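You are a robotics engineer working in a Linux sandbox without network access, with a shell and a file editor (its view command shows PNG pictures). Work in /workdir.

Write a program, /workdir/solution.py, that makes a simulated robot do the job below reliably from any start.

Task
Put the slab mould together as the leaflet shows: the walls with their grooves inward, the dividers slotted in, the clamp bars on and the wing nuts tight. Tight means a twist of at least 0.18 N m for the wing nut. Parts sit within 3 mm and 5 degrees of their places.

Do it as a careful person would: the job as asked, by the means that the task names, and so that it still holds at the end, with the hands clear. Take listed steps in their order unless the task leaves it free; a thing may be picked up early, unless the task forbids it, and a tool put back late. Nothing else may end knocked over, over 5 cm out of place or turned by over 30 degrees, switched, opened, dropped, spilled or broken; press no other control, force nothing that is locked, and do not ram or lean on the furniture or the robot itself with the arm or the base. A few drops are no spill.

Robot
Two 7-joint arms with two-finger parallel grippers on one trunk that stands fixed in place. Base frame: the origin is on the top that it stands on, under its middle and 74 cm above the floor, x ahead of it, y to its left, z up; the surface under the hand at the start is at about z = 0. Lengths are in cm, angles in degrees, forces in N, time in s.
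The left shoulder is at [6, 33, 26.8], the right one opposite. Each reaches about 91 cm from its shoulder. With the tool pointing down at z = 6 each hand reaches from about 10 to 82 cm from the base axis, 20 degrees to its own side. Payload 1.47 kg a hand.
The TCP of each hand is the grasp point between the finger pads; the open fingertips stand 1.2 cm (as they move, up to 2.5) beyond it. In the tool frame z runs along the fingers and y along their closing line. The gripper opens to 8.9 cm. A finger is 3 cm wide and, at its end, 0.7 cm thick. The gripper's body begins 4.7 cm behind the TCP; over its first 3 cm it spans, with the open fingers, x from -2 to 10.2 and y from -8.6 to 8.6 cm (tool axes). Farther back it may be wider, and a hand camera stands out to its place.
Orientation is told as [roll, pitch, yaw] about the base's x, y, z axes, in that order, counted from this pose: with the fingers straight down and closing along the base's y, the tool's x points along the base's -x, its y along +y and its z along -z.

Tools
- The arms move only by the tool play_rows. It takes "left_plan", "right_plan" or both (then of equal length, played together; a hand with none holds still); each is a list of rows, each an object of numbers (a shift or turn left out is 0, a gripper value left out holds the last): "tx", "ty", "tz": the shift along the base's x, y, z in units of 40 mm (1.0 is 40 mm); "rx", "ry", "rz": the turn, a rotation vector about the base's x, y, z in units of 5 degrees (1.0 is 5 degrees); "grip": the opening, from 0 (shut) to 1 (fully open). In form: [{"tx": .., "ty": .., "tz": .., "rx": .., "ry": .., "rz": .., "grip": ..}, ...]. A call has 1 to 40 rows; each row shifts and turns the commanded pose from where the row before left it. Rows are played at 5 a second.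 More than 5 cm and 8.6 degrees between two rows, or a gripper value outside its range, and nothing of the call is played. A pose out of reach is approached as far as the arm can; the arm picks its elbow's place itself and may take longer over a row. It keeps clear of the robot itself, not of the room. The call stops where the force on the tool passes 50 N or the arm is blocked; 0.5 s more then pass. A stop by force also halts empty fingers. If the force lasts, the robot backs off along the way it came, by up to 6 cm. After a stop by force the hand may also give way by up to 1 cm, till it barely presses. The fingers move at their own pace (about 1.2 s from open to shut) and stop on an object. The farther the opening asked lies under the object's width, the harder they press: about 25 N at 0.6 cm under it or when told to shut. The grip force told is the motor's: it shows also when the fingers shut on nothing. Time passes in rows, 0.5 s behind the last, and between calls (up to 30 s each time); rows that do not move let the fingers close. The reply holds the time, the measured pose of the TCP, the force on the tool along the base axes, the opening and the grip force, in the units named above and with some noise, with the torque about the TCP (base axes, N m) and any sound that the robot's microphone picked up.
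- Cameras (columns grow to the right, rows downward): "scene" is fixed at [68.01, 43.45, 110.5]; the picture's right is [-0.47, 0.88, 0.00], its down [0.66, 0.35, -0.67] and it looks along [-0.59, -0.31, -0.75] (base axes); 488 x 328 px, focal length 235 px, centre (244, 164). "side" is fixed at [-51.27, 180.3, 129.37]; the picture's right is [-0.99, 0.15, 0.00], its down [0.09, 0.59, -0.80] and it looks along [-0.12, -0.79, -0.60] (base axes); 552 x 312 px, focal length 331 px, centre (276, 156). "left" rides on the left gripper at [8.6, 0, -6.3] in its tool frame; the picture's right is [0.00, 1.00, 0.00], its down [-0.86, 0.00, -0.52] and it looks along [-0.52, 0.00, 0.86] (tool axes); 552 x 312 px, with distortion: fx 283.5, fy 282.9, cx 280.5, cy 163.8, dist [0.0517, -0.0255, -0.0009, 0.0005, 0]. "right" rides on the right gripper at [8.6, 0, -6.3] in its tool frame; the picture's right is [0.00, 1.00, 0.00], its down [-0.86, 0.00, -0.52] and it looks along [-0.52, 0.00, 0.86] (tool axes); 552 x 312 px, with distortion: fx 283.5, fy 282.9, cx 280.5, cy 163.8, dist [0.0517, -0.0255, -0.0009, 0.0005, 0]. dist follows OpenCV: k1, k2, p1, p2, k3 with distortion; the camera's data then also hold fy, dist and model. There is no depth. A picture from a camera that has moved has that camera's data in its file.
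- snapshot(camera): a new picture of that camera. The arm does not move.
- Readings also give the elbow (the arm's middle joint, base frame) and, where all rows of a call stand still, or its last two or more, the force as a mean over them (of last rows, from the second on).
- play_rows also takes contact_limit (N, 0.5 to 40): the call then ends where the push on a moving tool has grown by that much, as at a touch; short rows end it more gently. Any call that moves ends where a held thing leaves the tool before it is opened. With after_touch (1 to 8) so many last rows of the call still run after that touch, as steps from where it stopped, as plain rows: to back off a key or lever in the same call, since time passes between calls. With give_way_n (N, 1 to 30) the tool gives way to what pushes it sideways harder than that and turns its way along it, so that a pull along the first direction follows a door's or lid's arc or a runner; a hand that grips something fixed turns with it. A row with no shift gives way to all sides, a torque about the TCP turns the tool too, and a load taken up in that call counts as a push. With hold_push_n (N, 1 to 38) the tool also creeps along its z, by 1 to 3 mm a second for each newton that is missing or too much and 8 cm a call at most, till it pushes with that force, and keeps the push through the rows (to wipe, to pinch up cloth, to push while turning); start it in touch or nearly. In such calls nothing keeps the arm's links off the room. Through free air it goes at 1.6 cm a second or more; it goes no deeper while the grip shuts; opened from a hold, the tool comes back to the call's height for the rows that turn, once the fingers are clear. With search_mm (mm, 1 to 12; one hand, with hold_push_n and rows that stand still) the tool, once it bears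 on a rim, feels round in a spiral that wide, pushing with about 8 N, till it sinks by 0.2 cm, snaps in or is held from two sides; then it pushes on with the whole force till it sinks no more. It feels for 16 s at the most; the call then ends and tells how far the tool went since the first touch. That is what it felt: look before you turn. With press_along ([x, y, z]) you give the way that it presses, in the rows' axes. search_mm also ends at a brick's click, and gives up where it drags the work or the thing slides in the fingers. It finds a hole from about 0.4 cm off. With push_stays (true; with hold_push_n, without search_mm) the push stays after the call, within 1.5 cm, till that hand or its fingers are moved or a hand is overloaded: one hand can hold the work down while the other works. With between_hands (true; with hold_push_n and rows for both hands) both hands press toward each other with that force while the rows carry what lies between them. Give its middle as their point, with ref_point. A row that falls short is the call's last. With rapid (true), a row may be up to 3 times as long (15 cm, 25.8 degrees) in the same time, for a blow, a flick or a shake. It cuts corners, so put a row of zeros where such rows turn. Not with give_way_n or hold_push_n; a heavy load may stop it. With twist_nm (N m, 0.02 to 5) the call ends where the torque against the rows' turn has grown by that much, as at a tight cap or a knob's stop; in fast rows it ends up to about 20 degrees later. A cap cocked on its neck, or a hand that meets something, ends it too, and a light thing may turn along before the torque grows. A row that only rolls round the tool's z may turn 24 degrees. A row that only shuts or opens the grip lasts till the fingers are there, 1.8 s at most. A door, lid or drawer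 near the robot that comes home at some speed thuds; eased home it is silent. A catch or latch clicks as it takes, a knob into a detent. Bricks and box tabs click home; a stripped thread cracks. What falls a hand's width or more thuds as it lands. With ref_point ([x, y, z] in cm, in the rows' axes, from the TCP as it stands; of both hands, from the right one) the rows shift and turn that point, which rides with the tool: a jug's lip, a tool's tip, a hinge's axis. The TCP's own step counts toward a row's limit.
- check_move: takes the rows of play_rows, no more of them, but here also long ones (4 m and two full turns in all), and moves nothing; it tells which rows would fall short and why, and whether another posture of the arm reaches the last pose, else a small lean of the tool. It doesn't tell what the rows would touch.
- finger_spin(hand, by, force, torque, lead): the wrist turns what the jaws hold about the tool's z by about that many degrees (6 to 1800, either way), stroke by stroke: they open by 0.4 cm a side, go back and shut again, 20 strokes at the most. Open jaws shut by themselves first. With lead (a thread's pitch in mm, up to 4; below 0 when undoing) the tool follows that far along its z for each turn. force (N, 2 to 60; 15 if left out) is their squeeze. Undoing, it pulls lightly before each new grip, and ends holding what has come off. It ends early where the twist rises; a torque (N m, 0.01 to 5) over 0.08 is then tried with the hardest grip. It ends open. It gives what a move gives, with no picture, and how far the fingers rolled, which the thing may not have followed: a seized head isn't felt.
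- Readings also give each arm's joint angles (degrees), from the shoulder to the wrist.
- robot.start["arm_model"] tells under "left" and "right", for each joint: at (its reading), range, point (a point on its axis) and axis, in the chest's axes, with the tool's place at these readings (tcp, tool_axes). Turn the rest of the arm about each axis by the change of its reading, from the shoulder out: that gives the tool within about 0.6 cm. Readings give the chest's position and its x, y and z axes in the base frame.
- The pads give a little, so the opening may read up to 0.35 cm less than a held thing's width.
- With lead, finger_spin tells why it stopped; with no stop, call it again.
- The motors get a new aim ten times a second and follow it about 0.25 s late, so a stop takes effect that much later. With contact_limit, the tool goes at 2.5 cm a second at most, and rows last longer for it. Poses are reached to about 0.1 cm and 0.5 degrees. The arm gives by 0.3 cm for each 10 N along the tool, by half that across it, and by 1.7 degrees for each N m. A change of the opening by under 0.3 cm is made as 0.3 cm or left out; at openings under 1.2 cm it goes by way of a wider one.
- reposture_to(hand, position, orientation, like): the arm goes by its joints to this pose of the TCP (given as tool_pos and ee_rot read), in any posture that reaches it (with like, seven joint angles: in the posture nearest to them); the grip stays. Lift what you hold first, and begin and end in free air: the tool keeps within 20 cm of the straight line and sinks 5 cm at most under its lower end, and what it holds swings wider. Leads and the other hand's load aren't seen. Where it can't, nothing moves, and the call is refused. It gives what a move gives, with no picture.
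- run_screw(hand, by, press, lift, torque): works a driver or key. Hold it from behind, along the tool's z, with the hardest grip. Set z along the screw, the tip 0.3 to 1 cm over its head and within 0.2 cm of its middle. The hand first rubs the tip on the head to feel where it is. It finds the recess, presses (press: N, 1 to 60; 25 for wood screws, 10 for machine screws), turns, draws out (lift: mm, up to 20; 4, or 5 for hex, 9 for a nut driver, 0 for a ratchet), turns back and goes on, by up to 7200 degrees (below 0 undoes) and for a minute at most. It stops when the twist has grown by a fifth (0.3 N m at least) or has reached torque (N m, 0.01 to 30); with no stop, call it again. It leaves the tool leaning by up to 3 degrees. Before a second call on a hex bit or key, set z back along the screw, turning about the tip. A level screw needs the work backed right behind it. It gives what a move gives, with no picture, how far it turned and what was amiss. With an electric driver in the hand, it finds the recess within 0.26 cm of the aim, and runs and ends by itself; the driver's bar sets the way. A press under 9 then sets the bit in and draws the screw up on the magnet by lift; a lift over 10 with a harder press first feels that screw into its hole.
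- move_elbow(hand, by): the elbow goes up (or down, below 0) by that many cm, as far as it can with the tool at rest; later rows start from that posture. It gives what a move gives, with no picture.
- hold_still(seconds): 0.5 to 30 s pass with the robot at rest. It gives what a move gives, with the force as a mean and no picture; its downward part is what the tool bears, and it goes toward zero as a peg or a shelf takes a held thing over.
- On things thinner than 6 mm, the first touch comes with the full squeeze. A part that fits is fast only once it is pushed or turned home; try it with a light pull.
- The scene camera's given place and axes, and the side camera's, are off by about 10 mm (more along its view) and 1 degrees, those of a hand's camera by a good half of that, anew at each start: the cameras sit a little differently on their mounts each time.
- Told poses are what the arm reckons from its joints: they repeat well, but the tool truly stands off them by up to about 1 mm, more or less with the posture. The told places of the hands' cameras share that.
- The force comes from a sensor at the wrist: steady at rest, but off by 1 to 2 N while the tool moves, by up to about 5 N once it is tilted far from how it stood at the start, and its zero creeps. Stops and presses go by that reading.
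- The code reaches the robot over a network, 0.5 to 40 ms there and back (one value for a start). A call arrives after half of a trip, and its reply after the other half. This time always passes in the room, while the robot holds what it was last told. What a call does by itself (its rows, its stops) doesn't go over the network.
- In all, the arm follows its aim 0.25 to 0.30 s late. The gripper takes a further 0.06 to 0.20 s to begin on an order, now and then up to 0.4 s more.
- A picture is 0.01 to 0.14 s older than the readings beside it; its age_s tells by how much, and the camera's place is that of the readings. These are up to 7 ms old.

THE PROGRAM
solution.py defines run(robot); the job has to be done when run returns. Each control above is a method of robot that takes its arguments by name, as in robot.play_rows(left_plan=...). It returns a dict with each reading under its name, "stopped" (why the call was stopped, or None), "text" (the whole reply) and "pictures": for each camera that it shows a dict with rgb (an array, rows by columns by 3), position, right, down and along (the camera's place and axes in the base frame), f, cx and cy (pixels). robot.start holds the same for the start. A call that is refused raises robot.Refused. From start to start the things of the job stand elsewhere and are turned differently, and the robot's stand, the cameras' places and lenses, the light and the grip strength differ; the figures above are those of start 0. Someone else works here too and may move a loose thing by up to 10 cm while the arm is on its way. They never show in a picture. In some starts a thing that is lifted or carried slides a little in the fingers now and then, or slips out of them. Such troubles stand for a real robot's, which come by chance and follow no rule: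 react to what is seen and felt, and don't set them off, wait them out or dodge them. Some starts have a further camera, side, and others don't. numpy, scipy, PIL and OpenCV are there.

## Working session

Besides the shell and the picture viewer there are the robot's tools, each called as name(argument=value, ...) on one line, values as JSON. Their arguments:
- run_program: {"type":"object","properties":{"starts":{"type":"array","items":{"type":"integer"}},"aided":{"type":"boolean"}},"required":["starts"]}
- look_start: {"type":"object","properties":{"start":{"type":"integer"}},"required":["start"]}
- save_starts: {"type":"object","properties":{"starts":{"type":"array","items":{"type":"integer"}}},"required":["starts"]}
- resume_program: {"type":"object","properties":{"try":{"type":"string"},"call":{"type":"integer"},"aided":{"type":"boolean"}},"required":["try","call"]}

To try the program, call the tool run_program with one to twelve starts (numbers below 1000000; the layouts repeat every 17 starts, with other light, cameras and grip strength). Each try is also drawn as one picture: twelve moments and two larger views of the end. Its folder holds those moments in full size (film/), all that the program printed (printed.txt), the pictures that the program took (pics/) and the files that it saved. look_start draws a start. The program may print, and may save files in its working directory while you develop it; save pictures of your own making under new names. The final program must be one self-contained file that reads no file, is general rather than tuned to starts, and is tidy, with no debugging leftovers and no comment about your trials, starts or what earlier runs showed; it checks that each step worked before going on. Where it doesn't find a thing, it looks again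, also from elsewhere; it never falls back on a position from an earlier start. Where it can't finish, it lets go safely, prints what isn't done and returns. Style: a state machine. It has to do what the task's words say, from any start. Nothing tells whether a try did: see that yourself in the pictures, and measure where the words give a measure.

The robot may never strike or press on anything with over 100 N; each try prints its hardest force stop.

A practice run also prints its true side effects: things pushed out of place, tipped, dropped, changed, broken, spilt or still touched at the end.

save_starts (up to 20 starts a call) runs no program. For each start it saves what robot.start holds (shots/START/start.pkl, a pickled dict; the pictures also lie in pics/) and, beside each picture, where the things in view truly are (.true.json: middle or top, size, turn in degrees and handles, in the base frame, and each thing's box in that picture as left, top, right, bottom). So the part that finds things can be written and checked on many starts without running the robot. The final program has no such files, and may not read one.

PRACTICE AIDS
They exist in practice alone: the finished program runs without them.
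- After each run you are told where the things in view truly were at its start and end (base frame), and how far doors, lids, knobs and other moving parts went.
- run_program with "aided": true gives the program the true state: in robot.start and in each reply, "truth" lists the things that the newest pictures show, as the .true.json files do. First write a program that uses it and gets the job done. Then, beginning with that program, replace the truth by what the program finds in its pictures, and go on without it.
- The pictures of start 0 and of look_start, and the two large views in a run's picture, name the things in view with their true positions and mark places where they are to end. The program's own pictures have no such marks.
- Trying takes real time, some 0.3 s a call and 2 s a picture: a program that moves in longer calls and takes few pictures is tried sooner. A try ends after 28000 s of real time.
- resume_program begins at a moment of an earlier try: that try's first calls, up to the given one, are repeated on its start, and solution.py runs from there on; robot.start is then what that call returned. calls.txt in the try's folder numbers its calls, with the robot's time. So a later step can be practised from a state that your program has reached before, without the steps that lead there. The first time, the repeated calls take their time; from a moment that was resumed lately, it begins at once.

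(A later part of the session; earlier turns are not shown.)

```bash
cd /workdir; cat src/fa_mould.py src/g_room.py
```

```text
# ---------------------------------------------------------------- the mould

STROKE_OPENING, STROKE_LIFT = 4.4, 4.0


class Place:
    """Where a part belongs on the base. From the entry height down to its home, it has only a fine play.

    The rests are spots (x, y, z, turn) of the mould on which the part can stand level for a moment, the best first.
    """

    def __init__(self, kind, pose, entry, rests):
        self.kind, self.pose, self.entry, self.rests = kind, pose, entry, rests
        self.home = THREAD_TOP if kind is NUT else pose.p[2]
        self.turns = range(0, 360, 30) if kind is NUT else (0,) if kind.grooves else (0, 180)
        self.sweep = range(0, -211, -30) if kind is NUT else (0,)
        self.thing, self.rightings, self.spoilt = None, 0, False


def leaflet_steps():
    """The places of the parts, step by step as the leaflet shows them."""
    sides, bar_top = (1, -1), RIM + BAR.height
    return [[Place(LONG_WALL, flat(0, 8.8 * side, PLATE_TOP, 90 + 90 * side), PLATE_TOP + 0.8,
                   [(0, y * side, FLOOR_TOP, 0) for y in (5, 0, 7)]) for side in sides],
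            [Place(SHORT_WALL, flat(9.0 * side, 0, PLATE_TOP, 90 * side), RIM,
                   [(0.8 * side, 0, FLOOR_TOP, turn) for turn in (45, -45, 90, -90)]) for side in sides],
            [Place(TWO_SLOT, flat(0, 0, FLOOR_TOP), RIM,
                   [(x, y, RIM, 0) for x in (0, 4, -4) for y in (8.9, -8.9)] + [(0, 0, FLOOR_TOP, turn) for turn in (45, -45)])],
            [Place(ONE_SLOT, flat(CELL * side, 0, FLOOR_TOP, 90), RIM,
                   [(x * side, y, RIM, 0) for x in (5.7, 0, -5.7) for y in (4.4, -4.4)]) for side in sides],
            [Place(BAR, flat(9.0 * side, 0, RIM, 90), STUD_TOP, [(x * side, 0, RIM, 0) for x in (5.75, 0, -5.75)])
             for side in sides],
            [Place(NUT, flat(x, y, bar_top), STUD_TOP, [(x, y - 3 * np.sign(y), bar_top, 0)]) for x, y in STUDS]]


class Mould:
    """The base and the parts that have been put on it. Each wing nut is tried for tightness twice, crosswise."""

    def __init__(self, pose):
        self.base = Thing(BASE, pose)
        self.level, self.in_doubt = 0.0, False
        self.steps = leaflet_steps()
        self.untried = [self.steps[-1][corner] for corner in (0, 3, 1, 2)] * 2

    @property
    def places(self):
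        return [place for step in self.steps for place in step]

    @property
    def things(self):
        return [self.base] + [place.thing for place in self.places if place.thing]

    def depth(self, point):
        """How far a point lies inside the mould's edge, as seen from above."""
        return 11 - np.abs(self.base.pose.local(point)[:2]).max()

    def open_places(self):
        """The empty places of the first step that isn't done."""
        return next(filter(None, ([place for place in step if not place.thing] for step in self.steps)), [])

    def is_open_to(self, place):
        """Whether no part of a later step bars the way to a place."""
        later = itertools.takewhile(lambda step: place not in step, self.steps[::-1])
        return place.kind is ONE_SLOT or not any(other.thing for step in later for other in step)

    def target(self, place, turn=0):
        """The pose for a part, lined up with the grooves that take its ends."""
        pose = self.base.pose @ place.pose.turned(turn * Z)
        grooves = [thing.pose(groove) for thing in self.things for groove in thing.kind.grooves]
        ends = pose(np.outer((-0.5, 0.5), place.kind.length * X))
        near = [groove for end in ends for groove in grooves if np.linalg.norm((groove - end)[:2]) < 0.5]
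        if len(near) != 2:
            return pose
        return flat(*np.mean(near, 0)[:2], pose.p[2], heading(near[1] - near[0]))

    def move_to(self, pose):
        """Notes that the base stands at another pose, with all that is on it."""
        motion = pose @ self.base.pose.inv()
        for thing in self.things:
            thing.pose = motion @ thing.pose

    def measure(self, views, scenery, doubt=1.0):
        """Fits the mould as the leaflet shows it to new views, and then each part; returns the places of those astray."""
        base = self.base.pose.at_height(self.level)
        places = [place for place in self.places if place.thing and place.kind.outlines]
        ideal = [Thing(BASE, base)] + [Thing(place.kind, base @ place.pose) for place in places]
        whole = Group(ideal, (doubt, doubt, 0.08, 0.07, 0.07, 3 * doubt))
        others = [thing for thing in scenery if thing.kind is NUT or thing not in self.things]
        fit(views, [whole], others, reaches=COARSE if doubt > 0.5 else (4,) + FINE, choosy=True)
        log('  mould q %.2f n %d' % (whole.quality, whole.seen.sum()), whole.total, whole.spread)
        if whole.quality < 0.5:
            raise MouldMoved("the mould is not where it was")
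        self.move_to(flat(*ideal[0].pose.p, ideal[0].pose.yaw))
        singles = [Group([place.thing], (0.05, 0.05, 0, 0, 0, 0.2)) for place in places]
        if singles:
            fit(views, singles, scenery, reaches=(2, 1.5), choosy=True)
        log('   singles', [(g.things[0].kind.name[:5], round(g.quality, 2), int(g.seen.sum()), g.total[[0, 1, 5]].round(3).tolist()) for g in singles])
        astray = [place for place, group in zip(places, singles)
                  if group.seen.sum() > 40 and group.quality < 0.4 and not place.spoilt]
        self.in_doubt |= bool(astray)
        return astray

    def contains(self, place, thing):
        """Whether a part sits in a place; a wing nut need only be on its stud."""
        target = self.target(place)
        if thing.kind is NUT:
            return thing.pose.R[2, 2] > 0.9 and np.all(np.abs(thing.pose.p - target.p) < (0.35, 0.35, 1.0))
        gaps = [(thing.pose @ symmetry).gap(target) for symmetry in thing.kind.symmetries]
        return any(np.linalg.norm(shift) < 0.25 and np.linalg.norm(turn) < 3 for shift, turn in gaps)


# ---------------------------------------------------------------- keeping clear

TRUNK = Boxes.column(0, 0, 5.6, 0, 5) + Boxes.column(0, 0, 5.0, 5, 16) + Boxes.column(0, 0, 2.5, 16, 100)
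BEHIND_TRUNK = Boxes.spanning((-100, -9, -18, 18, 0, 100))
DETOUR = np.array([25, 20, 0, 25, 20, 25, 40])
LEVERS = np.array([0.8, 0.9, 0, 0.7, 0.4, 0.5, 0.3])  # cm that the hand moves for a degree of each joint


def descent(height, end):
    """Poses straight down from a height to a pose, without that."""
    return [end.at_height(z) for z in np.arange(height, end.p[2] + 0.1, -4.0)]


class Room:
    """What stands around the arms, and ways that keep clear of it."""

    def __init__(self, arms):
        self.arms = arms
        self.fixtures, self.other_work, self.cautious = Boxes(), Boxes(), True
        self.mould, self.loose, self.free_spots = None, [], []
        self.chance = np.random.default_rng(0)

    @property
    def things(self):
        return (self.mould.things if self.mould else []) + self.loose

    @property
    def joint_margin(self):
        return 10 if self.cautious else 3

    def other(self, arm):
        return self.arms[1 - self.arms.index(arm)]

    def scene(self, without=()):
        """The bench and all that stands on it, but for the arms."""
        return BENCH + TRUNK + self.fixtures + joined(thing.boxes for thing in self.things if thing not in without)

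    def obstacles(self, arm, without=(), other_arm=True):
        """Everything that this arm could hit; the other arm may be left out if it is to be parked."""
        other = self.other(arm)
        boxes = self.scene(without) + (self.other_work if self.cautious else Boxes())
        boxes += other.pedestal + Boxes.column(*other.chain.shoulder[:2], 12.5, 17, 36)
        return boxes + other.boxes(1.5) if other_arm else boxes

    @staticmethod
    def clearance(arm, joints, hand_boxes, obstacles):
        hand = hand_boxes.placed(arm.chain.frames(joints)[0])
        return min(hand.distance(obstacles + arm.stem.grown(0.4) + BEHIND_TRUNK),
                   arm.chain.links(joints).distance(obstacles) + 1.0)

    def gap(self, arm, pose, hand_boxes, obstacles, joint_margin=None):
        """Clearance of an arm with its tool at a pose; minus infinity where it can't get there."""
        joints = arm.chain.solve(pose)
        if joints is None or arm.chain.margin(joints) < (joint_margin or self.joint_margin):
            return -math.inf
        return self.clearance(arm, joints, hand_boxes, obstacles)

    def effort(self, arm, pose, opening, thing=None, approach=7):
        """How awkward it is to come down to a pose with the fingers open; infinite where it can't be done."""
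        hand = gripper_boxes(opening, 0.7 if self.cautious else 0.15)
        obstacles = self.obstacles(arm, [thing], other_arm=False)
        if any(self.gap(arm, via, hand, obstacles) < 0.1 for via in (pose, pose.raised(2.5))):
            return math.inf
        clearance = self.gap(arm, pose.backed(approach), hand, obstacles)
        if clearance < 0.5:
            return math.inf
        joints = arm.chain.solve(pose)
        return max(0, 30 - arm.chain.margin(joints)) / 6 + max(0, 3 - clearance) / 2 + abs(joints[3] - 120) / 60

    @staticmethod
    def within_reach(arm, pose):
        """The pose, drawn toward the shoulder if it would stretch the arm."""
        inward = unit((arm.chain.shoulder - pose.p) * [1, 1, 0])
        for pull in np.arange(0, 20, 1.5):
            joints = arm.chain.solve(pose.moved(pull * inward))
            if joints is not None and joints[3] > 36:
                return pose.moved(pull * inward)
        return pose

    @staticmethod
    def plain_routes(arm, goal):
        """Straight to the goal; or up, across and down, the lowest first."""
        start, chain = arm.pose, arm.chain
        arc = chain.arc(chain.solve(start, loosely=True), chain.solve(goal))
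        shares = np.linspace(0, 1, len(arc) + 2)[1:-1]
        chord = [Pose(start.p + share * (goal.p - start.p), via.R) for share, via in zip(shares, arc)]
        inward = [via.moved(12 * math.sin(math.pi * share) * unit((chain.shoulder - via.p) * [1, 1, 0]))
                  for share, via in zip(shares, arc)]
        yield [], chord, []
        for height, track in itertools.product(np.arange(max(start.p[2], goal.p[2]), 52, 4.0), (chord, arc, inward)):
            yield descent(height, start)[::-1], [via.at_height(height) for via in track], descent(height, goal)

    def winding_route(self, first, last, is_free):
        """Joint angles along a free way, or None: two trees of paths grow toward each other from its ends."""
        def branches(path, aim):
            count = math.ceil(np.linalg.norm((aim - path[-1]) * LEVERS) / 2.5)
            steps = list(itertools.takewhile(is_free, np.linspace(path[-1], aim, count + 1)[1:]))
            return [path + steps[:length] for length in range(len(steps) + 1)], len(steps) == count

        def grow(tree, aim):
            paths, arrived = branches(min(tree, key=lambda path: np.linalg.norm((aim - path[-1]) * LEVERS)), aim)
            tree += paths[1:]
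            return paths[-1], arrived

        trees = [[first]], [[last]]
        for attempt in range(300):
            side = attempt % 2
            around = first + self.chance.random() * (last - first)
            ours, _ = grow(trees[side], around + self.chance.normal(size=7) * DETOUR * min(1.3, 0.5 + attempt / 60))
            theirs, met = grow(trees[1 - side], ours[-1])
            if met:
                route = theirs + ours[-2::-1] if side else ours + theirs[-2::-1]
                for _ in range(25):
                    start, end = sorted(self.chance.integers(len(route), size=2))
                    paths, arrived = branches(route[:start + 1], route[end])
                    route = paths[-1] + route[end + 1:] if arrived else route
                return route[1:-1]
        return None

    def way(self, arm, goal):
        """Poses that lead safely to the goal, each with its clearance. After a balk, a winding way comes first.

        If it can be done, a wing nut is carried round the mould, in whose cells it would be hard to get at.
        """
        obstacles, hand, chain = self.obstacles(arm), arm.hand_boxes, arm.chain
        first, last = chain.solve(arm.pose, loosely=True), chain.solve(goal)
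        if first is None or last is None:
            raise NoWay(f"a pose is out of the {arm.hand} hand's reach")
        ends = [(end.p, self.clearance(arm, joints, hand, obstacles) - 0.3)
                for end, joints in ((arm.pose, first), (goal, last))]

        def skirts(point):
            near_ends = [self.mould.depth(end) + 0.5 - 0.3 * np.linalg.norm((point - end)[:2]) for end, _ in ends]
            return self.mould.depth(point) <= max(0, *near_ends)

        def plain(need, shy):
            for route in self.plain_routes(arm, goal):
                leasts = min(need, ends[0][1]), need, min(need, ends[1][1])
                vias = [(self.within_reach(arm, via), least) for stretch, least in zip(route, leasts) for via in stretch]
                if all((not shy or skirts(via.p)) and self.gap(arm, via, hand, obstacles, 2) >= least for via, least in vias):
                    joints = [first] + [chain.solve(via) for via, _ in vias] + [last]
                    if np.abs(np.diff(joints, axis=0)).max() < 45:
                        return joints[1:-1]
            return None

        def winding(need, shy):
            def is_free(joints):
                point = chain.frames(joints)[0].p
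                least = min(need, *(slack + 0.1 * np.linalg.norm(point - end) for end, slack in ends))
                return (chain.margin(joints) >= min(5, chain.margin(first), chain.margin(last))
                        and joints[5] >= min(20, first[5], last[5]) and (not shy or skirts(point))
                        and self.clearance(arm, joints, hand, obstacles) >= least)
            return self.winding_route(first, last, is_free)

        demands = [(2.0, True)] * bool(arm.held and arm.held.kind is NUT) + [(2.0, False), (0.8, False)]
        for demand, search in itertools.product(demands, (winding, plain) if arm.balked else (plain, winding)):
            route = search(*demand)
            log('   way', arm.hand, search.__name__, demand, route and len(route)) if search is winding or demand != demands[0] else None
            if route is not None:
                return [(chain.frames(via)[0], self.clearance(arm, via, hand, obstacles)) for via in route] + [(goal, 0.0)]
        raise NoWay(f"no free way was found for the {arm.hand} hand")

    def go(self, arm, goal):
        """Moves along a free way, in legs between which the elbow is brought back."""
        way, leg = self.way(arm, goal), []
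        arm.balked = True
        for via, gap in way:
            leg.append(via)
            if via is goal or len(leg) >= 7 and gap > 4:
                arm.follow(leg)
                if via is not goal:
                    arm.straighten()
                leg = []
        arm.balked = False

    def back_out(self, arm):
        """Feels a hand up and toward its own side of the room, after a move that went wrong."""
        if arm.pose.p[2] < 18:
            arm.feel((18 - arm.pose.p[2]) * Z, limit=10, step=0.5)
        if arm.balked:
            home = arm.chain.shoulder + 36 * unit((arm.pose.p - arm.chain.shoulder) * [1, 1, 0])
            arm.feel(6 * unit(home - arm.pose.p), limit=10, step=0.5)
        arm.straighten()

    def park(self, arm):
        """Takes an arm out of the other's way, as far to its own side as the room allows."""
        side = np.sign(arm.chain.shoulder[1])
        hand, obstacles = arm.hand_boxes, self.obstacles(arm)
        for azimuth in side * np.array([85, 65, 45, 25, 5, -15, -30, -45]):
            for radius in (32, 26):
                goal = Pose(arm.chain.shoulder * [1, 1, 0] + radius * direction(azimuth) + 34 * Z,
                            tool_axes(azimuth + 180))
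                if np.linalg.norm(goal.p - arm.pose.p) < 1:
                    return
                if self.gap(arm, goal, hand, obstacles) > 3:
                    with contextlib.suppress(NoWay):
                        return self.go(arm, goal)
        raise Trouble(f"no place was found to park the {arm.hand} arm")

    def view(self, arm):
        """A new picture of this arm's camera."""
        picture = arm.link.call("snapshot", camera=arm.hand)["pictures"][arm.hand]
        fingers = finger_boxes(arm.opening).grown(0.15).placed(arm.pose)
        return View(picture, arm.eye, TRUNK + self.other(arm).boxes() + arm.pedestal + fingers)

    def viewpoints(self, arm, point, distance, count, screens=Boxes(), slants=(CAMERA_SLANT, 15, 45, 0, 55)):
        """Up to so many safe poses from which the camera sees a point past some screens, spread round it."""
        hand, obstacles = gripper_boxes(FULL_OPEN), self.obstacles(arm, other_arm=False)
        screens += self.fixtures + TRUNK + arm.pedestal + self.other(arm).pedestal
        azimuth, poses = heading(point - arm.chain.shoulder), []
        for roll in range(20, 341, 20):
            for slant in slants:
                pose = looking_at(point, distance, azimuth + roll, slant)
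                if not screens.hide(point[None], pose(CAMERA_AT))[0] and self.gap(arm, pose, hand, obstacles, 17) > 2.5:
                    poses.append(pose)
                    break
        picks = sorted({int((index + 0.5) * len(poses) / count) for index in range(count)})
        poses = [poses[index] for index in picks] if poses else []
        return poses if (arm.pose.yaw + 180 - azimuth) % 360 < 180 else poses[::-1]

    def views_from(self, arm, poses):
        """Pictures from those of the poses that can be reached."""
        views = []
        if poses:
            self.park(self.other(arm))
        for pose in poses:
            with contextlib.suppress(NoWay):
                self.go(arm, pose)
                if arm.opening < FULL_OPEN - 1:
                    arm.set_opening(FULL_OPEN)
                views.append(self.view(arm))
        return views
```

```bash
cd /workdir; cat src/ga_grips.py; cat devlog.py; cat lg.sh; ls runs/041_start92; head -5 runs/041_start92/calls.txt
```

```text
# ---------------------------------------------------------------- grips

class Grip:
    """A way to hold a part: the tool's pose in the part's frame, the width held and the opening before.

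    A low grip needs the fingertips just above what the part lies on.
    """

    def __init__(self, pose, width, opening, cost, low=False, symmetry=Pose()):
        self.pose, self.width, self.opening, self.cost, self.low = pose, width, opening, cost, low
        self.symmetry = symmetry

    def mirrored(self, symmetry):
        return Grip(symmetry @ self.pose, self.width, self.opening, self.cost, self.low, symmetry)

    @property
    def askew(self):
        """Whether the pads meet the part at a slant."""
        return np.abs(self.pose.R[:, 1]).max() < 0.99

    def fits(self, width):
        return max(self.width - 0.4, 0.15) < width < self.width + 0.35

    def leaves_room_for(self, other):
        """Whether a second hand can hold the part at the same time, and come and go."""
        if self.pose.R[:, 2] @ other.pose.R[:, 2] < -0.75:
            return False
        ours, theirs = (joined(gripper_boxes(grip.opening).placed(grip.pose.backed(back)) for back in (0, 4))
                        for grip in (self, other))
        return ours.distance(theirs) > 0.45


def side_grips(kind, quarters, offsets, leans, narrow=False):
    """Grips from the long sides of a part, off its middle toward the camera, with the tool's pitch and roll.

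    Narrow grips need less room: they have less play and don't reach as deep.
    """
    grips = []
    for quarter, yaw, offset, (pitch, roll) in itertools.product(quarters, (0, 180), offsets, leans):
        width, height = (kind.height, kind.width) if quarter % 180 else (kind.width, kind.height)
        R = tool_axes(yaw, pitch, roll)
        slope, corner = abs(R[2, 1]), 1.5 * abs(R[2, 0])
        bite = min(1.6, 0.42 * height) + slope * width / 2 if roll else height - min(0.2, height / 4)
        depth = min(1.2 if narrow else 2.7, bite - corner)
        if depth > 0.15 * height:
            held = min(depth, height)
            opening = width + slope * held + (0.6 if narrow else 1.0 if roll else 1.5)
            tip = (height / 2 - depth) * Z - offset * direction(yaw) + (held / 2 - depth) * R[1, 2] / R[2, 2] * Y
            pose = Pose(kind.middle, spin(quarter * X)) @ Pose(tip, R).backed(finger_reach(width))
            cost = abs(pitch) / 8 + (pitch < 0) + abs(roll) / (3 if width > height else 5) + abs(offset - offsets[0]) / 3
            grips.append(Grip(pose, width, opening, cost + 3 * narrow, low=height < 1 or roll != 0))
    return grips


def nut_grips(nut, twists, pitches, offsets, lift=0.12, play=1.0):
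    """Grips from above on a nut as it lies; without a twist the fingers close on the ends of its wings.

    Leaning fingers take it with their low corners, and then hold the hub better than the wings.
    """
    points, hub, grips = nut.pose(NUT_POINTS), nut.pose(0.7 * Z), []
    for twist, pitch, offset in itertools.product(twists, pitches, offsets):
        yaw = nut.pose.yaw + 90 + twist
        R, shift = tool_axes(yaw, pitch), (offset - np.clip(0.035 * pitch, -1.15, 1.15)) * direction(yaw)
        tip = Pose(hub + shift, R).at_height(max(points[:, 2].min(), -0.1) + lift + 1.5 * abs(R[2, 0]))
        x, y, z = tip.local(points).T
        between = y[z < max(0.35, z.min() + 1)]
        ends, depth = (between.min(), between.max()), np.where(np.abs(x) < 1.4, -z, 0)
        bite, width = min(depth[np.abs(y - end) < 0.13].max() for end in ends), np.ptp(ends)
        cost = abs(offset) / 2 + (pitch / 16) ** 2 * (1.5 if abs(wrap(twist, 180)) < 35 else 1)
        cost += 10 * max(0, 0.45 - bite) + 2 * lift + 6 * (1 - play)
        if bite > 0.05:
            tool = tip.moved(np.mean(ends) * R[:, 1]).backed(finger_reach(width))
            grips.append(Grip(nut.pose.inv() @ tool, width, width + play, cost, low=True))
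    return grips


def pushing_grips(thing, way):
    """Places for shut fingertips just behind a part, from which they can push it one way; they may lean for reach."""
    corners, fingers, across, grips = thing.boxes.corners(), finger_boxes(0), np.cross(Z, way), []
    behind = thing.middle + (((corners - thing.middle) @ way).min() - 2.6) * way
    for aside, height, turn, lean in itertools.product((0, 1.5, -1.5), (0.2, 1.1, 2.2), range(0, 360, 90), (0, 20, 35)):
        tool = Pose(behind + aside * across, spin(lean * across) @ tool_axes(heading(way) + turn)).backed(finger_reach(0))
        tool = tool.raised(corners[..., 2].min() + height - fingers.placed(tool).corners()[..., 2].min())
        tool = tool.moved((fingers.placed(tool).distance(thing.boxes) - 0.5) * way)
        if fingers.placed(tool.moved(1.5 * way)).distance(thing.boxes) < -0.35 * thing.kind.size.min():
            grips.append(Grip(thing.pose.inv() @ tool, 0, 0, abs(aside) + height + lean / 20))
    return grips


def dragging_grips(thing):
    """Places for shut fingertips on top of a part, from which they can drag it; on a nut they cover its highest point."""
    fingers, grips = finger_boxes(0), []
    if thing.kind is NUT:
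        points = thing.pose(NUT_POINTS)
        spots = [points[points[:, 2] > points[:, 2].max() - 0.1].mean(0)]
        asides = list(itertools.product((0, 0.6, -0.6, 1.1, -1.1), (0, 0.35, -0.35)))
    else:
        spots, asides = [thing.middle + share * thing.kind.length * thing.pose.R[:, 0] for share in (0, 0.25, -0.25)], [(0, 0)]
    for spot, (x, y), turn, pitch in itertools.product(spots, asides, range(0, 360, 30), (0, 20, -20)):
        R = tool_axes(thing.pose.yaw + turn, pitch)
        tool = (Pose(spot, R) @ Pose((x + 0.05 * pitch, y, -finger_reach(0)))).raised(4)
        for _ in range(3):
            tool = tool.raised(-fingers.placed(tool).distance(thing.boxes))
        height = tool(finger_reach(0) * Z)[2] - spot[2]
        cost = 1 + height + abs(x) + 3 * abs(y) + abs(pitch) / 20 + np.linalg.norm((spot - thing.middle)[:2]) / 8
        grips.append(Grip(thing.pose.inv() @ tool, 0, 0, cost, low=True))
    return grips


SEATING_GRIPS = {kind: side_grips(kind, [0], offsets, [(pitch, 0) for pitch in (0, 12, -12, 24)]) for kind, offsets in (
    (LONG_WALL, (1.6, 4.0)), (SHORT_WALL, (1.5, 4.0)), (TWO_SLOT, (1.5, 4.0)), (ONE_SLOT, (2.4, 4.5)), (BAR, (4.6, 7.0)))}
SEATING_GRIPS[NUT] = [Grip(Pose(1.3 * Z, TOOL_DOWN).backed(finger_reach(NUT.width)), NUT.width, 1.5, 0.0)]
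RAIL_GRIPS = [Grip(Pose((0, side * RAIL_AT, PLATE_TOP + 0.2), tool_axes(yaw)).backed(finger_reach(RAIL_WIDTH)),
                   RAIL_WIDTH, RAIL_WIDTH + 0.65, 0.0) for side in (1, -1) for yaw in (0, 180)]
RIGHTING_GRIPS = [Grip(Pose((x, 0, 3.6), tool_axes(yaw)).backed(finger_reach(5.4)), LONG_WALL.width, 5.4, abs(x))
                  for x in (0, 5.7, -5.7) for yaw in (0, 180)]


def passing_grips(kind, leans, narrow=False):
    """Grips from all sides and all along a part, for a hand that only passes it on."""
    far, end = kind.length / 2 - 2.2, kind.length / 2 - 0.3
    return side_grips(kind, range(0, 360, 90), (3.5, far, 0, -3.5, -far, end, -end), leans, narrow)


# ---------------------------------------------------------------- planning

SLIDE = 4.0


class Hold:
    """One hand's share in moving a part. The hand that seats it has a place, and the turn that the part gets there."""

    def __init__(self, arm, grip, cost, place=None, turn=0):
        self.arm, self.grip, self.cost, self.place, self.turn = arm, grip, cost, place, turn

    def mirrored(self, symmetry):
        return Hold(self.arm, self.grip.mirrored(symmetry), self.cost, self.place, self.turn)


class Plan:
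    """How a part gets to its place: the holds, and its poses where two hands meet.

    A plan with a spot only lays the part down again, with the tool at that pose; one with a push only shifts it.
    """

    def __init__(self, thing, holds, meetings=(), spot=None, push=None):
        self.thing, self.holds, self.meetings = thing, list(holds), list(meetings)
        self.spot, self.push = spot, push
        self.misses = self.troubles = 0


def cheapest_first(holds):
    return sorted((hold for hold in holds if hold.cost < math.inf), key=lambda hold: hold.cost)


class Planner:
    """Chooses hands and grips."""

    def __init__(self, room):
        self.room = room
        self.failed_picks = []

    def picks(self, thing, grips, count=50):
        """About the cheapest holds in which the hands can take a part where it lies."""
        def cost(grip):
            pose = poses[grip]
            gaps = [(np.linalg.norm(pose.p - other.p), (pose.R * other.R).sum()) for other in self.failed_picks]
            failures = sum(3 if shift < 1.2 and likeness > 2.9 else shift < 2.5 for shift, likeness in gaps)
            return grip.cost + failures + 6 * (1 + pose.R[2, 2])

        def has_room(grip):
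            """Whether the fingers meet nothing else, neither open nor as they shut."""
            return all(finger_boxes(opening).placed(poses[grip]).distance(around) >= least
                       for opening, least in ((grip.opening, 0.1), (grip.width, -0.2)))

        poses, around = {grip: thing.pose @ grip.pose for grip in grips}, self.room.scene([thing])
        free = filter(has_room, sorted((grip for grip in grips if poses[grip].R[2, 2] < -0.5), key=cost))
        holds = (Hold(arm, grip, cost(grip) + self.room.effort(arm, poses[grip], grip.opening, thing))
                 for grip in itertools.islice(free, 250 + 25 * count) for arm in self.room.arms)
        return cheapest_first(itertools.islice((hold for hold in holds if hold.cost < math.inf), count))

    def puts(self, places, thing=None):
        """All the holds with which a part can be seated in one of the places."""
        @functools.cache
        def effort(arm, grip, place, turn):
            opening, approach = (STROKE_OPENING, STROKE_LIFT) if place.kind is NUT else (grip.opening, 7)
            return self.room.effort(arm, self.room.mould.target(place, turn) @ grip.pose, opening, thing, approach)

        return cheapest_first(
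            Hold(arm, grip, grip.cost + max(effort(arm, grip, place, (turn + more) % 360) for more in place.sweep), place, turn)
            for arm in self.room.arms for place in places for grip in SEATING_GRIPS[place.kind] for turn in place.turns)

    def by_caution(self, attempt, *arguments):
        """What an attempt gives with caution; or else when it may go near a joint's limit or where other work may stand."""
        self.room.cautious = True
        result = attempt(*arguments)
        if not result:
            self.room.cautious = False
            result = attempt(*arguments)
        return result

    def plan(self, places, things):
        """The simplest plan that brings one of the things to one of the places, or None."""
        puts, direct = self.puts(places), []
        for thing in things:
            thing.relabel()
            for pick in self.picks(thing, SEATING_GRIPS[thing.kind]):
                direct += [(pick.cost + put.cost - pick.grip.cost, Plan(thing, [put])) for put in puts
                           if put.arm is pick.arm and put.grip is pick.grip]
        if direct or not puts:
            return min(direct, key=lambda each: each[0], default=(0, None))[1]
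        ways = (self.pass_nut, self.set_aside) if things[0].kind is NUT else (self.pass_once, self.pass_twice)
        return next(filter(None, (way(thing, puts) for way in ways for thing in things)), None)

    def relay(self, thing, chains, tries=12):
        """A plan for the cheapest chain of holds whose hands can meet."""
        chains = (chain for chain in sorted(chains, key=lambda chain: sum(hold.cost for hold in chain))
                  if all(giver.grip.leaves_room_for(taker.grip) for giver, taker in zip(chain, chain[1:])))
        meeting = functools.cache(lambda giver, taker: self.meeting(thing, giver, taker))
        for chain in itertools.islice(chains, tries):
            if all(meeting(*pair) for pair in zip(chain, chain[1:])):
                return Plan(thing, chain, [meeting(*pair) for pair in zip(chain, chain[1:])])
        return None

    @staticmethod
    def takers(puts):
        """For each hand and grip its best put, on every side of the part that is alike."""
        best = {(put.arm, put.grip): put for put in puts[::-1]}
        return [put.mirrored(symmetry) for put in best.values() for symmetry in put.place.kind.symmetries]

    def any_picks(self, thing, count=50):
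        """Holds on a part however it can be had; in a narrow spot they have less play or keep the fingertips higher."""
        if thing.kind is NUT:
            leans, offsets = (0, 14, -14, 23, -23, 30, -30, 38, -36, 46), (0, 0.5, -0.5, 1, -1)
            grips = [grip for lift, play in itertools.product((0.12, 0.5, 0.95), (1.0, 0.4))
                     for grip in nut_grips(thing, range(0, 360, 15), leans, offsets, lift, play)]
        else:
            leans = list(itertools.product((0, 24, -24, 45), (0, 8, -8, 14, -14, 20, -20, 28, -28)))
            grips = passing_grips(thing.kind, leans) + passing_grips(thing.kind, leans, narrow=True)
        return self.picks(thing, grips, count)[:16]

    def pass_once(self, thing, puts, picks=None):
        pairs = itertools.product(self.any_picks(thing) if picks is None else picks, self.takers(puts))
        return self.relay(thing, [(pick, put) for pick, put in pairs if pick.arm is not put.arm])

    def pass_twice(self, thing, puts, picks=None):
        between = [Hold(arm, grip, grip.cost) for arm in self.room.arms for grip in passing_grips(thing.kind, [(0, 0)])]
        chains = []
        for pick in picks or self.any_picks(thing)[:6]:
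            seconds = [hold for hold in between if hold.arm is not pick.arm and pick.grip.leaves_room_for(hold.grip)]
            chains += [(pick, second, put) for second in seconds for put in self.takers(puts)
                       if put.arm is pick.arm and put.grip.cost < 2]
        return self.relay(thing, chains, 24)

    def pass_nut(self, nut, puts):
        return self.pass_once(nut, puts, self.picks(nut, nut_grips(nut, (0, 180), (0, 12, -12), (0, 0.5, -0.5, 0.9, -0.9))))

    def set_aside(self, nut, _):
        """A plan that takes a nut however it can be had, and lays it down again."""
        plans = (Plan(nut, [pick], spot=self.laying_pose(pick.arm, nut)) for pick in self.any_picks(nut)[:3])
        return next((plan for plan in plans if plan.spot), None)

    def laying_pose(self, layer, thing):
        """The pose in which a hand lays a part down where either hand can take it from all sides; None if there is none."""
        options, around = [], self.room.scene([thing])
        for spot in self.room.free_spots:
            poses = [Pose(spot + 0.1 * Z, tool_axes(yaw)).backed(finger_reach(0)) for yaw in range(0, 360, 30)]
            efforts = {arm: np.array([self.room.effort(arm, pose, 5.0, thing) for pose in poses]) for arm in self.room.arms}
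            cost = sum(min(9, each.reshape(2, -1).min(0).max()) for each in efforts.values())
            cost += np.linalg.norm(spot - thing.middle) / 15
            for effort, pose in zip(efforts[layer], poses):
                if thing.kind is not NUT:
                    pose = pose.moved((spot - (pose @ layer.held.pose)(thing.kind.middle)) * [1, 1, 0])
                    while layer.held.boxes.placed(pose).distance(around) < 0.1:
                        pose = pose.raised(0.5)
                    effort = self.room.effort(layer, pose, 6.0, thing) + 3 * layer.held.boxes.placed(pose).corners()[..., 2].min()
                options += [(cost + effort, pose)] if effort < math.inf else []
        return min(options, key=lambda each: each[0], default=(0, None))[1]

    def push_free(self, thing):
        """A plan that pushes or drags a part to where there is more room to get at it, or None."""
        around, options = self.room.scene([thing]), []
        least, standing = min(0, thing.boxes.distance(around)) - 0.4, around.above(thing.middle[2])
        start, distances = thing.pose, (1.5, 3, 5) if thing.kind is NUT else (4, 7, 10)
        for turn, distance in itertools.product(range(0, 360, 30 if thing.kind is NUT else 45), distances):
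            way = direction(start.yaw + turn)
            if min(thing.boxes.placed(Pose(step * way)).distance(around) for step in np.arange(distance, 0, -0.5)) > least:
                thing.pose = start.moved(distance * way)
                grips = (nut_grips(thing, range(0, 360, 30), [0], [0]) if thing.kind is NUT else
                         passing_grips(thing.kind, [(0, 0), (0, 14), (0, -14), (24, 0)]))
                cost = min([12] + [pick.cost for pick in self.picks(thing, grips, 2)]) + distance / 4
                options.append((cost - min(4, thing.boxes.distance(standing)) + self.room.chance.random(), way, distance))
                thing.pose = start
        drags = dragging_grips(thing)
        for _, way, distance in sorted(options, key=lambda option: option[0]):
            for hold in self.picks(thing, pushing_grips(thing, way) + drags):
                tool, shift = start @ hold.grip.pose, (distance + (0 if hold.grip.low else 0.5)) * way
                if all(self.room.effort(hold.arm, tool.moved(share * shift), 0, thing) < math.inf for share in (1, 0.7, 0.35)):
                    return Plan(thing, [hold], push=shift)
        return None

    def best_slide(self):
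        """The shift of the empty base that leaves the fewest places out of both hands' reach."""
        base, best = self.room.mould.base, (math.inf, None)
        start, around = base.pose, self.room.fixtures + joined(thing.boxes for thing in self.room.loose)
        for way in np.zeros(3), Y, -Y, X, -X:
            base.pose = start @ Pose(SLIDE * way)
            if best[0] > 0 and (not way.any() or base.boxes.distance(around) > 0.5):
                count = sum(not self.puts([place]) for place in self.room.mould.places)
                best = min(best, (count, base.pose.p - start.p), key=lambda each: each[0])
        base.pose = start
        return best[1]

    def meeting(self, thing, giver, taker):
        """A pose of a part in which both hands can hold it, low and not over the mould; None if there is none."""
        first, second = giver.grip.pose, taker.grip.pose
        up = -unit(first.R[:, 2] + second.R[:, 2])
        side = unit(np.cross(up, first(-20 * Z) - second(-20 * Z)))
        upright = Pose((first.p + second.p) / 2, np.c_[np.cross(side, up), side, up]).inv()
        facing = heading(giver.arm.chain.shoulder - taker.arm.chain.shoulder)
        mould = self.room.mould.base.pose.p

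        def awkwardness(option):
            x, y, z, swing = option
            over_mould = max(0, 21 - math.hypot(x - mould[0], y - mould[1]))
            return z / 8 + abs(swing) / 60 + over_mould / 4 + np.linalg.norm((x, y) - thing.middle[:2]) / 40

        @functools.cache
        def clear(arm):
            return self.room.obstacles(arm, [thing], other_arm=False)

        options = itertools.product((24, 32, 40), range(-28, 29, 8), (11, 17, 25), (0, 25, -25, 50, -50, 80, -80))
        for x, y, z, swing in sorted(options, key=awkwardness):
            pose = flat(x, y, z, facing + swing) @ upright
            if thing.kind.boxes.placed(pose).distance(clear(giver.arm)) < 3:
                continue
            bodies = []
            for hold in (giver, taker):
                tool, hand = pose @ hold.grip.pose, gripper_boxes(hold.grip.opening)
                if any(self.room.gap(hold.arm, via, hand, clear(hold.arm), 17) < 2.5 for via in (tool, tool.backed(7))):
                    break
                bodies.append((hold.arm.chain.links(hold.arm.chain.solve(tool)), hand.placed(tool)))
            else:
                (links, hand), (other_links, other_hand) = bodies
                if min(links.distance(other_links + other_hand), hand.distance(other_links)) > 2:
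                    return pose
        return None


# ================= dev only
import pickle, time
np.set_printoptions(precision=3,suppress=True,linewidth=200)
OUT=open('out.txt','w')
def log(*a): print(*a,file=OUT,flush=True)
def st(tag,a): log(tag,a.hand,a.pose.p,a.read('ee_rot'),a.read('joint angles'),'F',a.read('contact_force'),'T',a.read('wrist_torque'),'w',a.opening,a.read('grasp_force'))
SHOTS=[]; TAG=['']
_view=Room.view
def _v(self,arm):
    v=_view(self,arm); r=arm.link.reading
    SHOTS.append(dict(hand=arm.hand,tag=TAG[0],picture=r['pictures'][arm.hand],reading={k:x for k,x in r.items() if k not in('pictures','text')})); v.number=len(SHOTS)-1
    return v
Room.view=_v
_ti=Trouble.__init__
def _t(self,*a): log('   TROUBLE',*a); Exception.__init__(self,*a)
Trouble.__init__=_t
_rep=Arm.reposture
def _r(self,goal): log('   reposture',self.hand,self.read('joint angles')); _rep(self,goal)
Arm.reposture=_r
def dump(robot): pickle.dump(dict(shots=SHOTS,start={k:v for k,v in robot.start.items() if k!='pictures'}),open('shots.pkl','wb'))
_arr=Arm.follow
def _a(self,path,step=3.0):
    j=self.read('joint angles'); goal=path[-1]
    try: _arr(self,path,step)
    except Trouble:
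        log('     from',j,'goal',goal.p,self.chain.solve(goal,True)); st('     at',self); log('     ',said(self.link.reading['text'])); raise
Arm.follow=_a
import io, base64, zlib
CALLS=[0]
_call=Link.call
def _c(self,name,**k):
    r=_call(self,name,**k); CALLS[0]+=1
    if 'leant' in r.get('text','') : log('   LEANT',CALLS[0],said(r['text']))
    return r
Link.call=_c
def _named():
    d={k:v for k,v in globals().items() if isinstance(v,(type,Kind)) and getattr(v,'__module__','')==Kind.__module__}
    return d
class _P(pickle.Pickler):
    def persistent_id(s,o):
        if isinstance(o,Link): return 'link'
        if isinstance(o,View): return 'view'
        return s.names.get(id(o))
def save_state(job,state):
    f=io.BytesIO(); p=_P(f); p.names={id(v):k for k,v in _named().items()}; job.reading={k:x for k,x in job.arms[0].link.reading.items() if k not in('pictures','text','truth')}; p.dump((job,state.__name__))
    STATES[CALLS[0]]=base64.b64encode(zlib.compress(f.getvalue())).decode()
STATES={}
def load_state(robot,text):
    link=Link(robot)
    class U(pickle.Unpickler):
        def persistent_load(s,k): return link if k=='link' else None if k=='view' else globals()[k]
    job,name=U(io.BytesIO(zlib.decompress(base64.b64decode(text)))).load()
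    job.views=[]
    return job,getattr(job,name)
def dump(robot):
    pickle.dump(dict(shots=SHOTS,start={k:v for k,v in robot.start.items() if k!='pictures'}),open('shots.pkl','wb'))
    pickle.dump(STATES,open('states.pkl','wb'))
RESUME=None
JOB=[None]
def STOP(job,state): return False
_ls=load_state
def load_state(robot,text):
    job,state=_ls(robot,text)
    for t in job.room.things+([job.plan.thing] if job.plan else []): t.views=[v for v in t.views if v]
    upgrade(job)
    return job,state
def said(t): return ' | '.join(l for l in t.split('\n') if not l.startswith(('left_','right_','chest','clock')) and 'joints allow' not in l)[:400]

def upgrade(job):
    room=job.room
    room.__dict__.setdefault('chance',np.random.default_rng(0)); room.__dict__.setdefault('cautious',True)
    for a in job.arms: a.__dict__.setdefault('balked',False); a.__dict__.setdefault('wary',False); c=functools.partial(Boxes.column,*a.chain.shoulder[:2]); a.stem=c(6.4,0,1.5)+c(5,0,33)
    m=room.mould
    if m:
        m.__dict__.setdefault('untried',[m.steps[-1][c] for c in (0,3,1,2)]*2)
        for p in m.places: p.home=THREAD_TOP if p.kind is NUT else p.pose.p[2]
    job.__dict__.setdefault('resume_at',job.choose); job.__dict__.setdefault('pushes',0)
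    if job.plan: job.plan.__dict__.setdefault('troubles',0)
    if m:
        m.__dict__.setdefault('in_doubt',False)
        for p in m.places: p.__dict__.setdefault('rightings',0); p.__dict__.setdefault('spoilt',False)
    if job.plan: job.plan.__dict__.setdefault('misses',0); job.plan.__dict__.setdefault('push',None)
    if m:
        for p,q in zip(m.places,[q for s in leaflet_steps() for q in s]): p.rests=q.rests
    if 'other_work' not in room.__dict__:
        f=room.fixtures; foot=Pose(f.centres[2],f.axes[2])@Pose((0,-29.75,-75))
        room.fixtures=leaflet_boxes(foot)+wall_boxes(foot)+Boxes(f.centres[3:],f.axes[3:],f.halves[3:]); room.other_work=leaflet_boxes(foot,36,120)
        parts=[t for t in room.loose if t.kind in (ONE_SLOT,TWO_SLOT)]
        if parts: room.other_work+=Holder(parts,job.bench,21.5,1.75).beyond
#!/bin/bash
# compact log: lg.sh RUN [from-call] [grep -v pattern]
sed -e 's/np.float64(\([^)]*\))/\1/g; s/array(\(\[[^]]*\]\))/\1/g; s/  */ /g; s/\[ /[/g; s/ ,/,/g; s/ \]/]/g' runs/$1/out.txt | awk -v c=${2:-0} '/^== /{on=($4>=c)} on' | grep -v -E "reposture|notches|singles|standing|^ ?$|^== carry${3:+|$3}" | cut -c1-${W:-200}
calls.txt
film
film.png
out.txt
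pics
printed.txt
shots.pkl
solution.py
states.pkl
1 1.4 s play_rows
2 2.5 s reposture_to
3 3.5 s play_rows
4 3.5 s snapshot
5 6.5 s play_rows
```

```bash
cd /workdir; cat runs/041_start92/printed.txt; grep -n -i -E "TROUBLE|LEANT|stopped|force on" runs/041_start92/out.txt | cut -c1-260 | grep -v turned | head -30; grep -v -E "play_rows$|snapshot$|reposture_to$" runs/041_start92/calls.txt | head; cat exp5.py stop.py
```

```text
Setback: the clamp bar did not go in.
Setback: the wing nut is not where it was.
Setback: the wing nut slipped out of the right hand.
The mould is put together.
378:   TROUBLE the clamp bar did not go in
470:   TROUBLE the wing nut is not where it was
494:   TROUBLE the wing nut slipped out of the right hand
497:      stops so far: 1, the hardest at 50 N | stopped in row 3 (right hand): the held thing left the tool; the commanded pose is now the measured one

def run(robot):
    if RESUME: CALLS[0]=RESUME[0]; job,state=load_state(robot,RESUME[1])
    else: job=Job(robot); state=job.look_around
    t0=time.time(); JOB[0]=job
    try:
        while state:
            save_state(job,state)
            TAG[0]=state.__name__; log('==',state.__name__,'call',CALLS[0],'real',round(time.time()-t0),'clock',job.arms[0].link.reading['clock'],'shot',len(SHOTS))
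            if STOP(job,state): break
            try: state=state()
            except Trouble as trouble: state=job.setback(state,trouble)
        log('end',round(time.time()-t0),len(SHOTS),'setbacks',job.all_setbacks)
    except Exception:
        import traceback; log(traceback.format_exc()); print(traceback.format_exc())
    finally: dump(robot)

_T0=time.time()
def STOP(job,state): return time.time()-_T0>7500 or job.all_setbacks>30
```

```bash
cd /workdir; for s in 85 86 87 88 98 99 101; do echo "--- $s"; cat runs/041_start$s/printed.txt; wc -l < runs/041_start$s/calls.txt; done
```

```text
--- 85
Setback: the clamp bar did not go in.
Setback: the clamp bar did not go in.
Setback: the clamp bar did not go in.
Setback: the clamp bar did not go in.
The mould is put together.
2316
--- 86
Setback: the fingers missed the clamp bar.
Setback: the clamp bar had to be pushed free.
Setback: the clamp bar had to be pushed free.
The mould is put together.
1595
--- 87
Setback: the fingers missed the wing nut.
Setback: the wing nut had to be pushed free.
The mould is put together.
1646
--- 88
Setback: the wing nut slipped out of the left hand.
Setback: the wing nut slipped out of the right hand.
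The mould is put together.
1794
--- 98
Setback: the short wall slipped out of the left hand.
Setback: the wing nut slipped out of the right hand.
The mould is put together.
1766
--- 99
Setback: the fingers met something at the wing nut.
Setback: the fingers missed the wing nut.
Setback: the wing nut had to be pushed free.
Setback: the left hand did not arrive: it fell short.
The mould is put together.
1711
--- 101
Setback: the wing nut had to be pushed free.
The mould is put together.
1698
```

```bash
cd /workdir; sed -n 486,500p runs/041_start92/out.txt | cut -c1-260; grep -n "stops so far" runs/041_start92/out.txt | head -3 | cut -c1-300; grep -c "stops so far" runs/041_start*/out.txt
```

```text
   reposture right [-22.8 -36.  -12.7 129.5  -7.4  86.2  -6.1]
   reposture right [ 11.9  22.5  36.8 116.4 -18.2  46.6 -31.7]
   refit nut q 0.85 1 (array([ 0.018, -0.086, -0.001]), array([ 0.   , -0.   , -0.131]))
  relocated [41.43   3.586  0.709] [ 0.04  -0.114  0.087] [0.142 0.215 0.062]
== reach_down call 802 real 1465 clock 1416.3 shot 89
  down False (array([-0.022,  0.024,  0.228]), array([-0.197, -0.302,  0.186]))
== pick_up call 804 real 1469 clock 1421.1 shot 89
  gripped 3.52 3.521981476778878 (array([-0.082,  0.044,  0.148]), array([-0.2  , -0.002,  0.287]))
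   TROUBLE the wing nut slipped out of the right hand
     from [ 46.   24.    0.4 118.4   0.1  37.6 -44.2] goal [41.42  4.21  9.39] [ 46.339  18.233   0.    117.174   0.297  44.522 -44.349]
     at right [41.46  4.23  9.42] [ -0.1   0.2 -89.5] [ 45.5  18.3   0.8 117.    0.   44.7 -44.1] F [0.4 0.8 0.9] T [-0.14  0.07  0.01] w 0.19 1.4
      stops so far: 1, the hardest at 50 N | stopped in row 3 (right hand): the held thing left the tool; the commanded pose is now the measured one
== search_near call 808 real 1473 clock 1426.4 shot 89
   reposture right [ 22.9 -23.  -16.3 120.1  -6.1  81.9 -23.3]
   reposture right [-21.1 -36.6 -14.2 129.8  -8.1  85.8  -5.6]
497:      stops so far: 1, the hardest at 50 N | stopped in row 3 (right hand): the held thing left the tool; the commanded pose is now the measured one
542:   turned 195.2 False deg -1965 [-2.3  2.2  2.1] [-0.01  0.1   0.04] 0.35 stops so far: 1, the hardest at 50 N
544:   turned 180.0 False deg -1785 [-1.8  1.6  1.2] [-0.08  0.07  0.04] 0.35 stops so far: 1, the hardest at 50 N
runs/041_start101/out.txt:0
runs/041_start85/out.txt:0
runs/041_start86/out.txt:0
runs/041_start87/out.txt:0
runs/041_start88/out.txt:0
runs/041_start89/out.txt:0
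runs/041_start90/out.txt:0
runs/041_start91/out.txt:0
runs/041_start92/out.txt:98
runs/041_start93/out.txt:0
runs/041_start98/out.txt:0
runs/041_start99/out.txt:0
```

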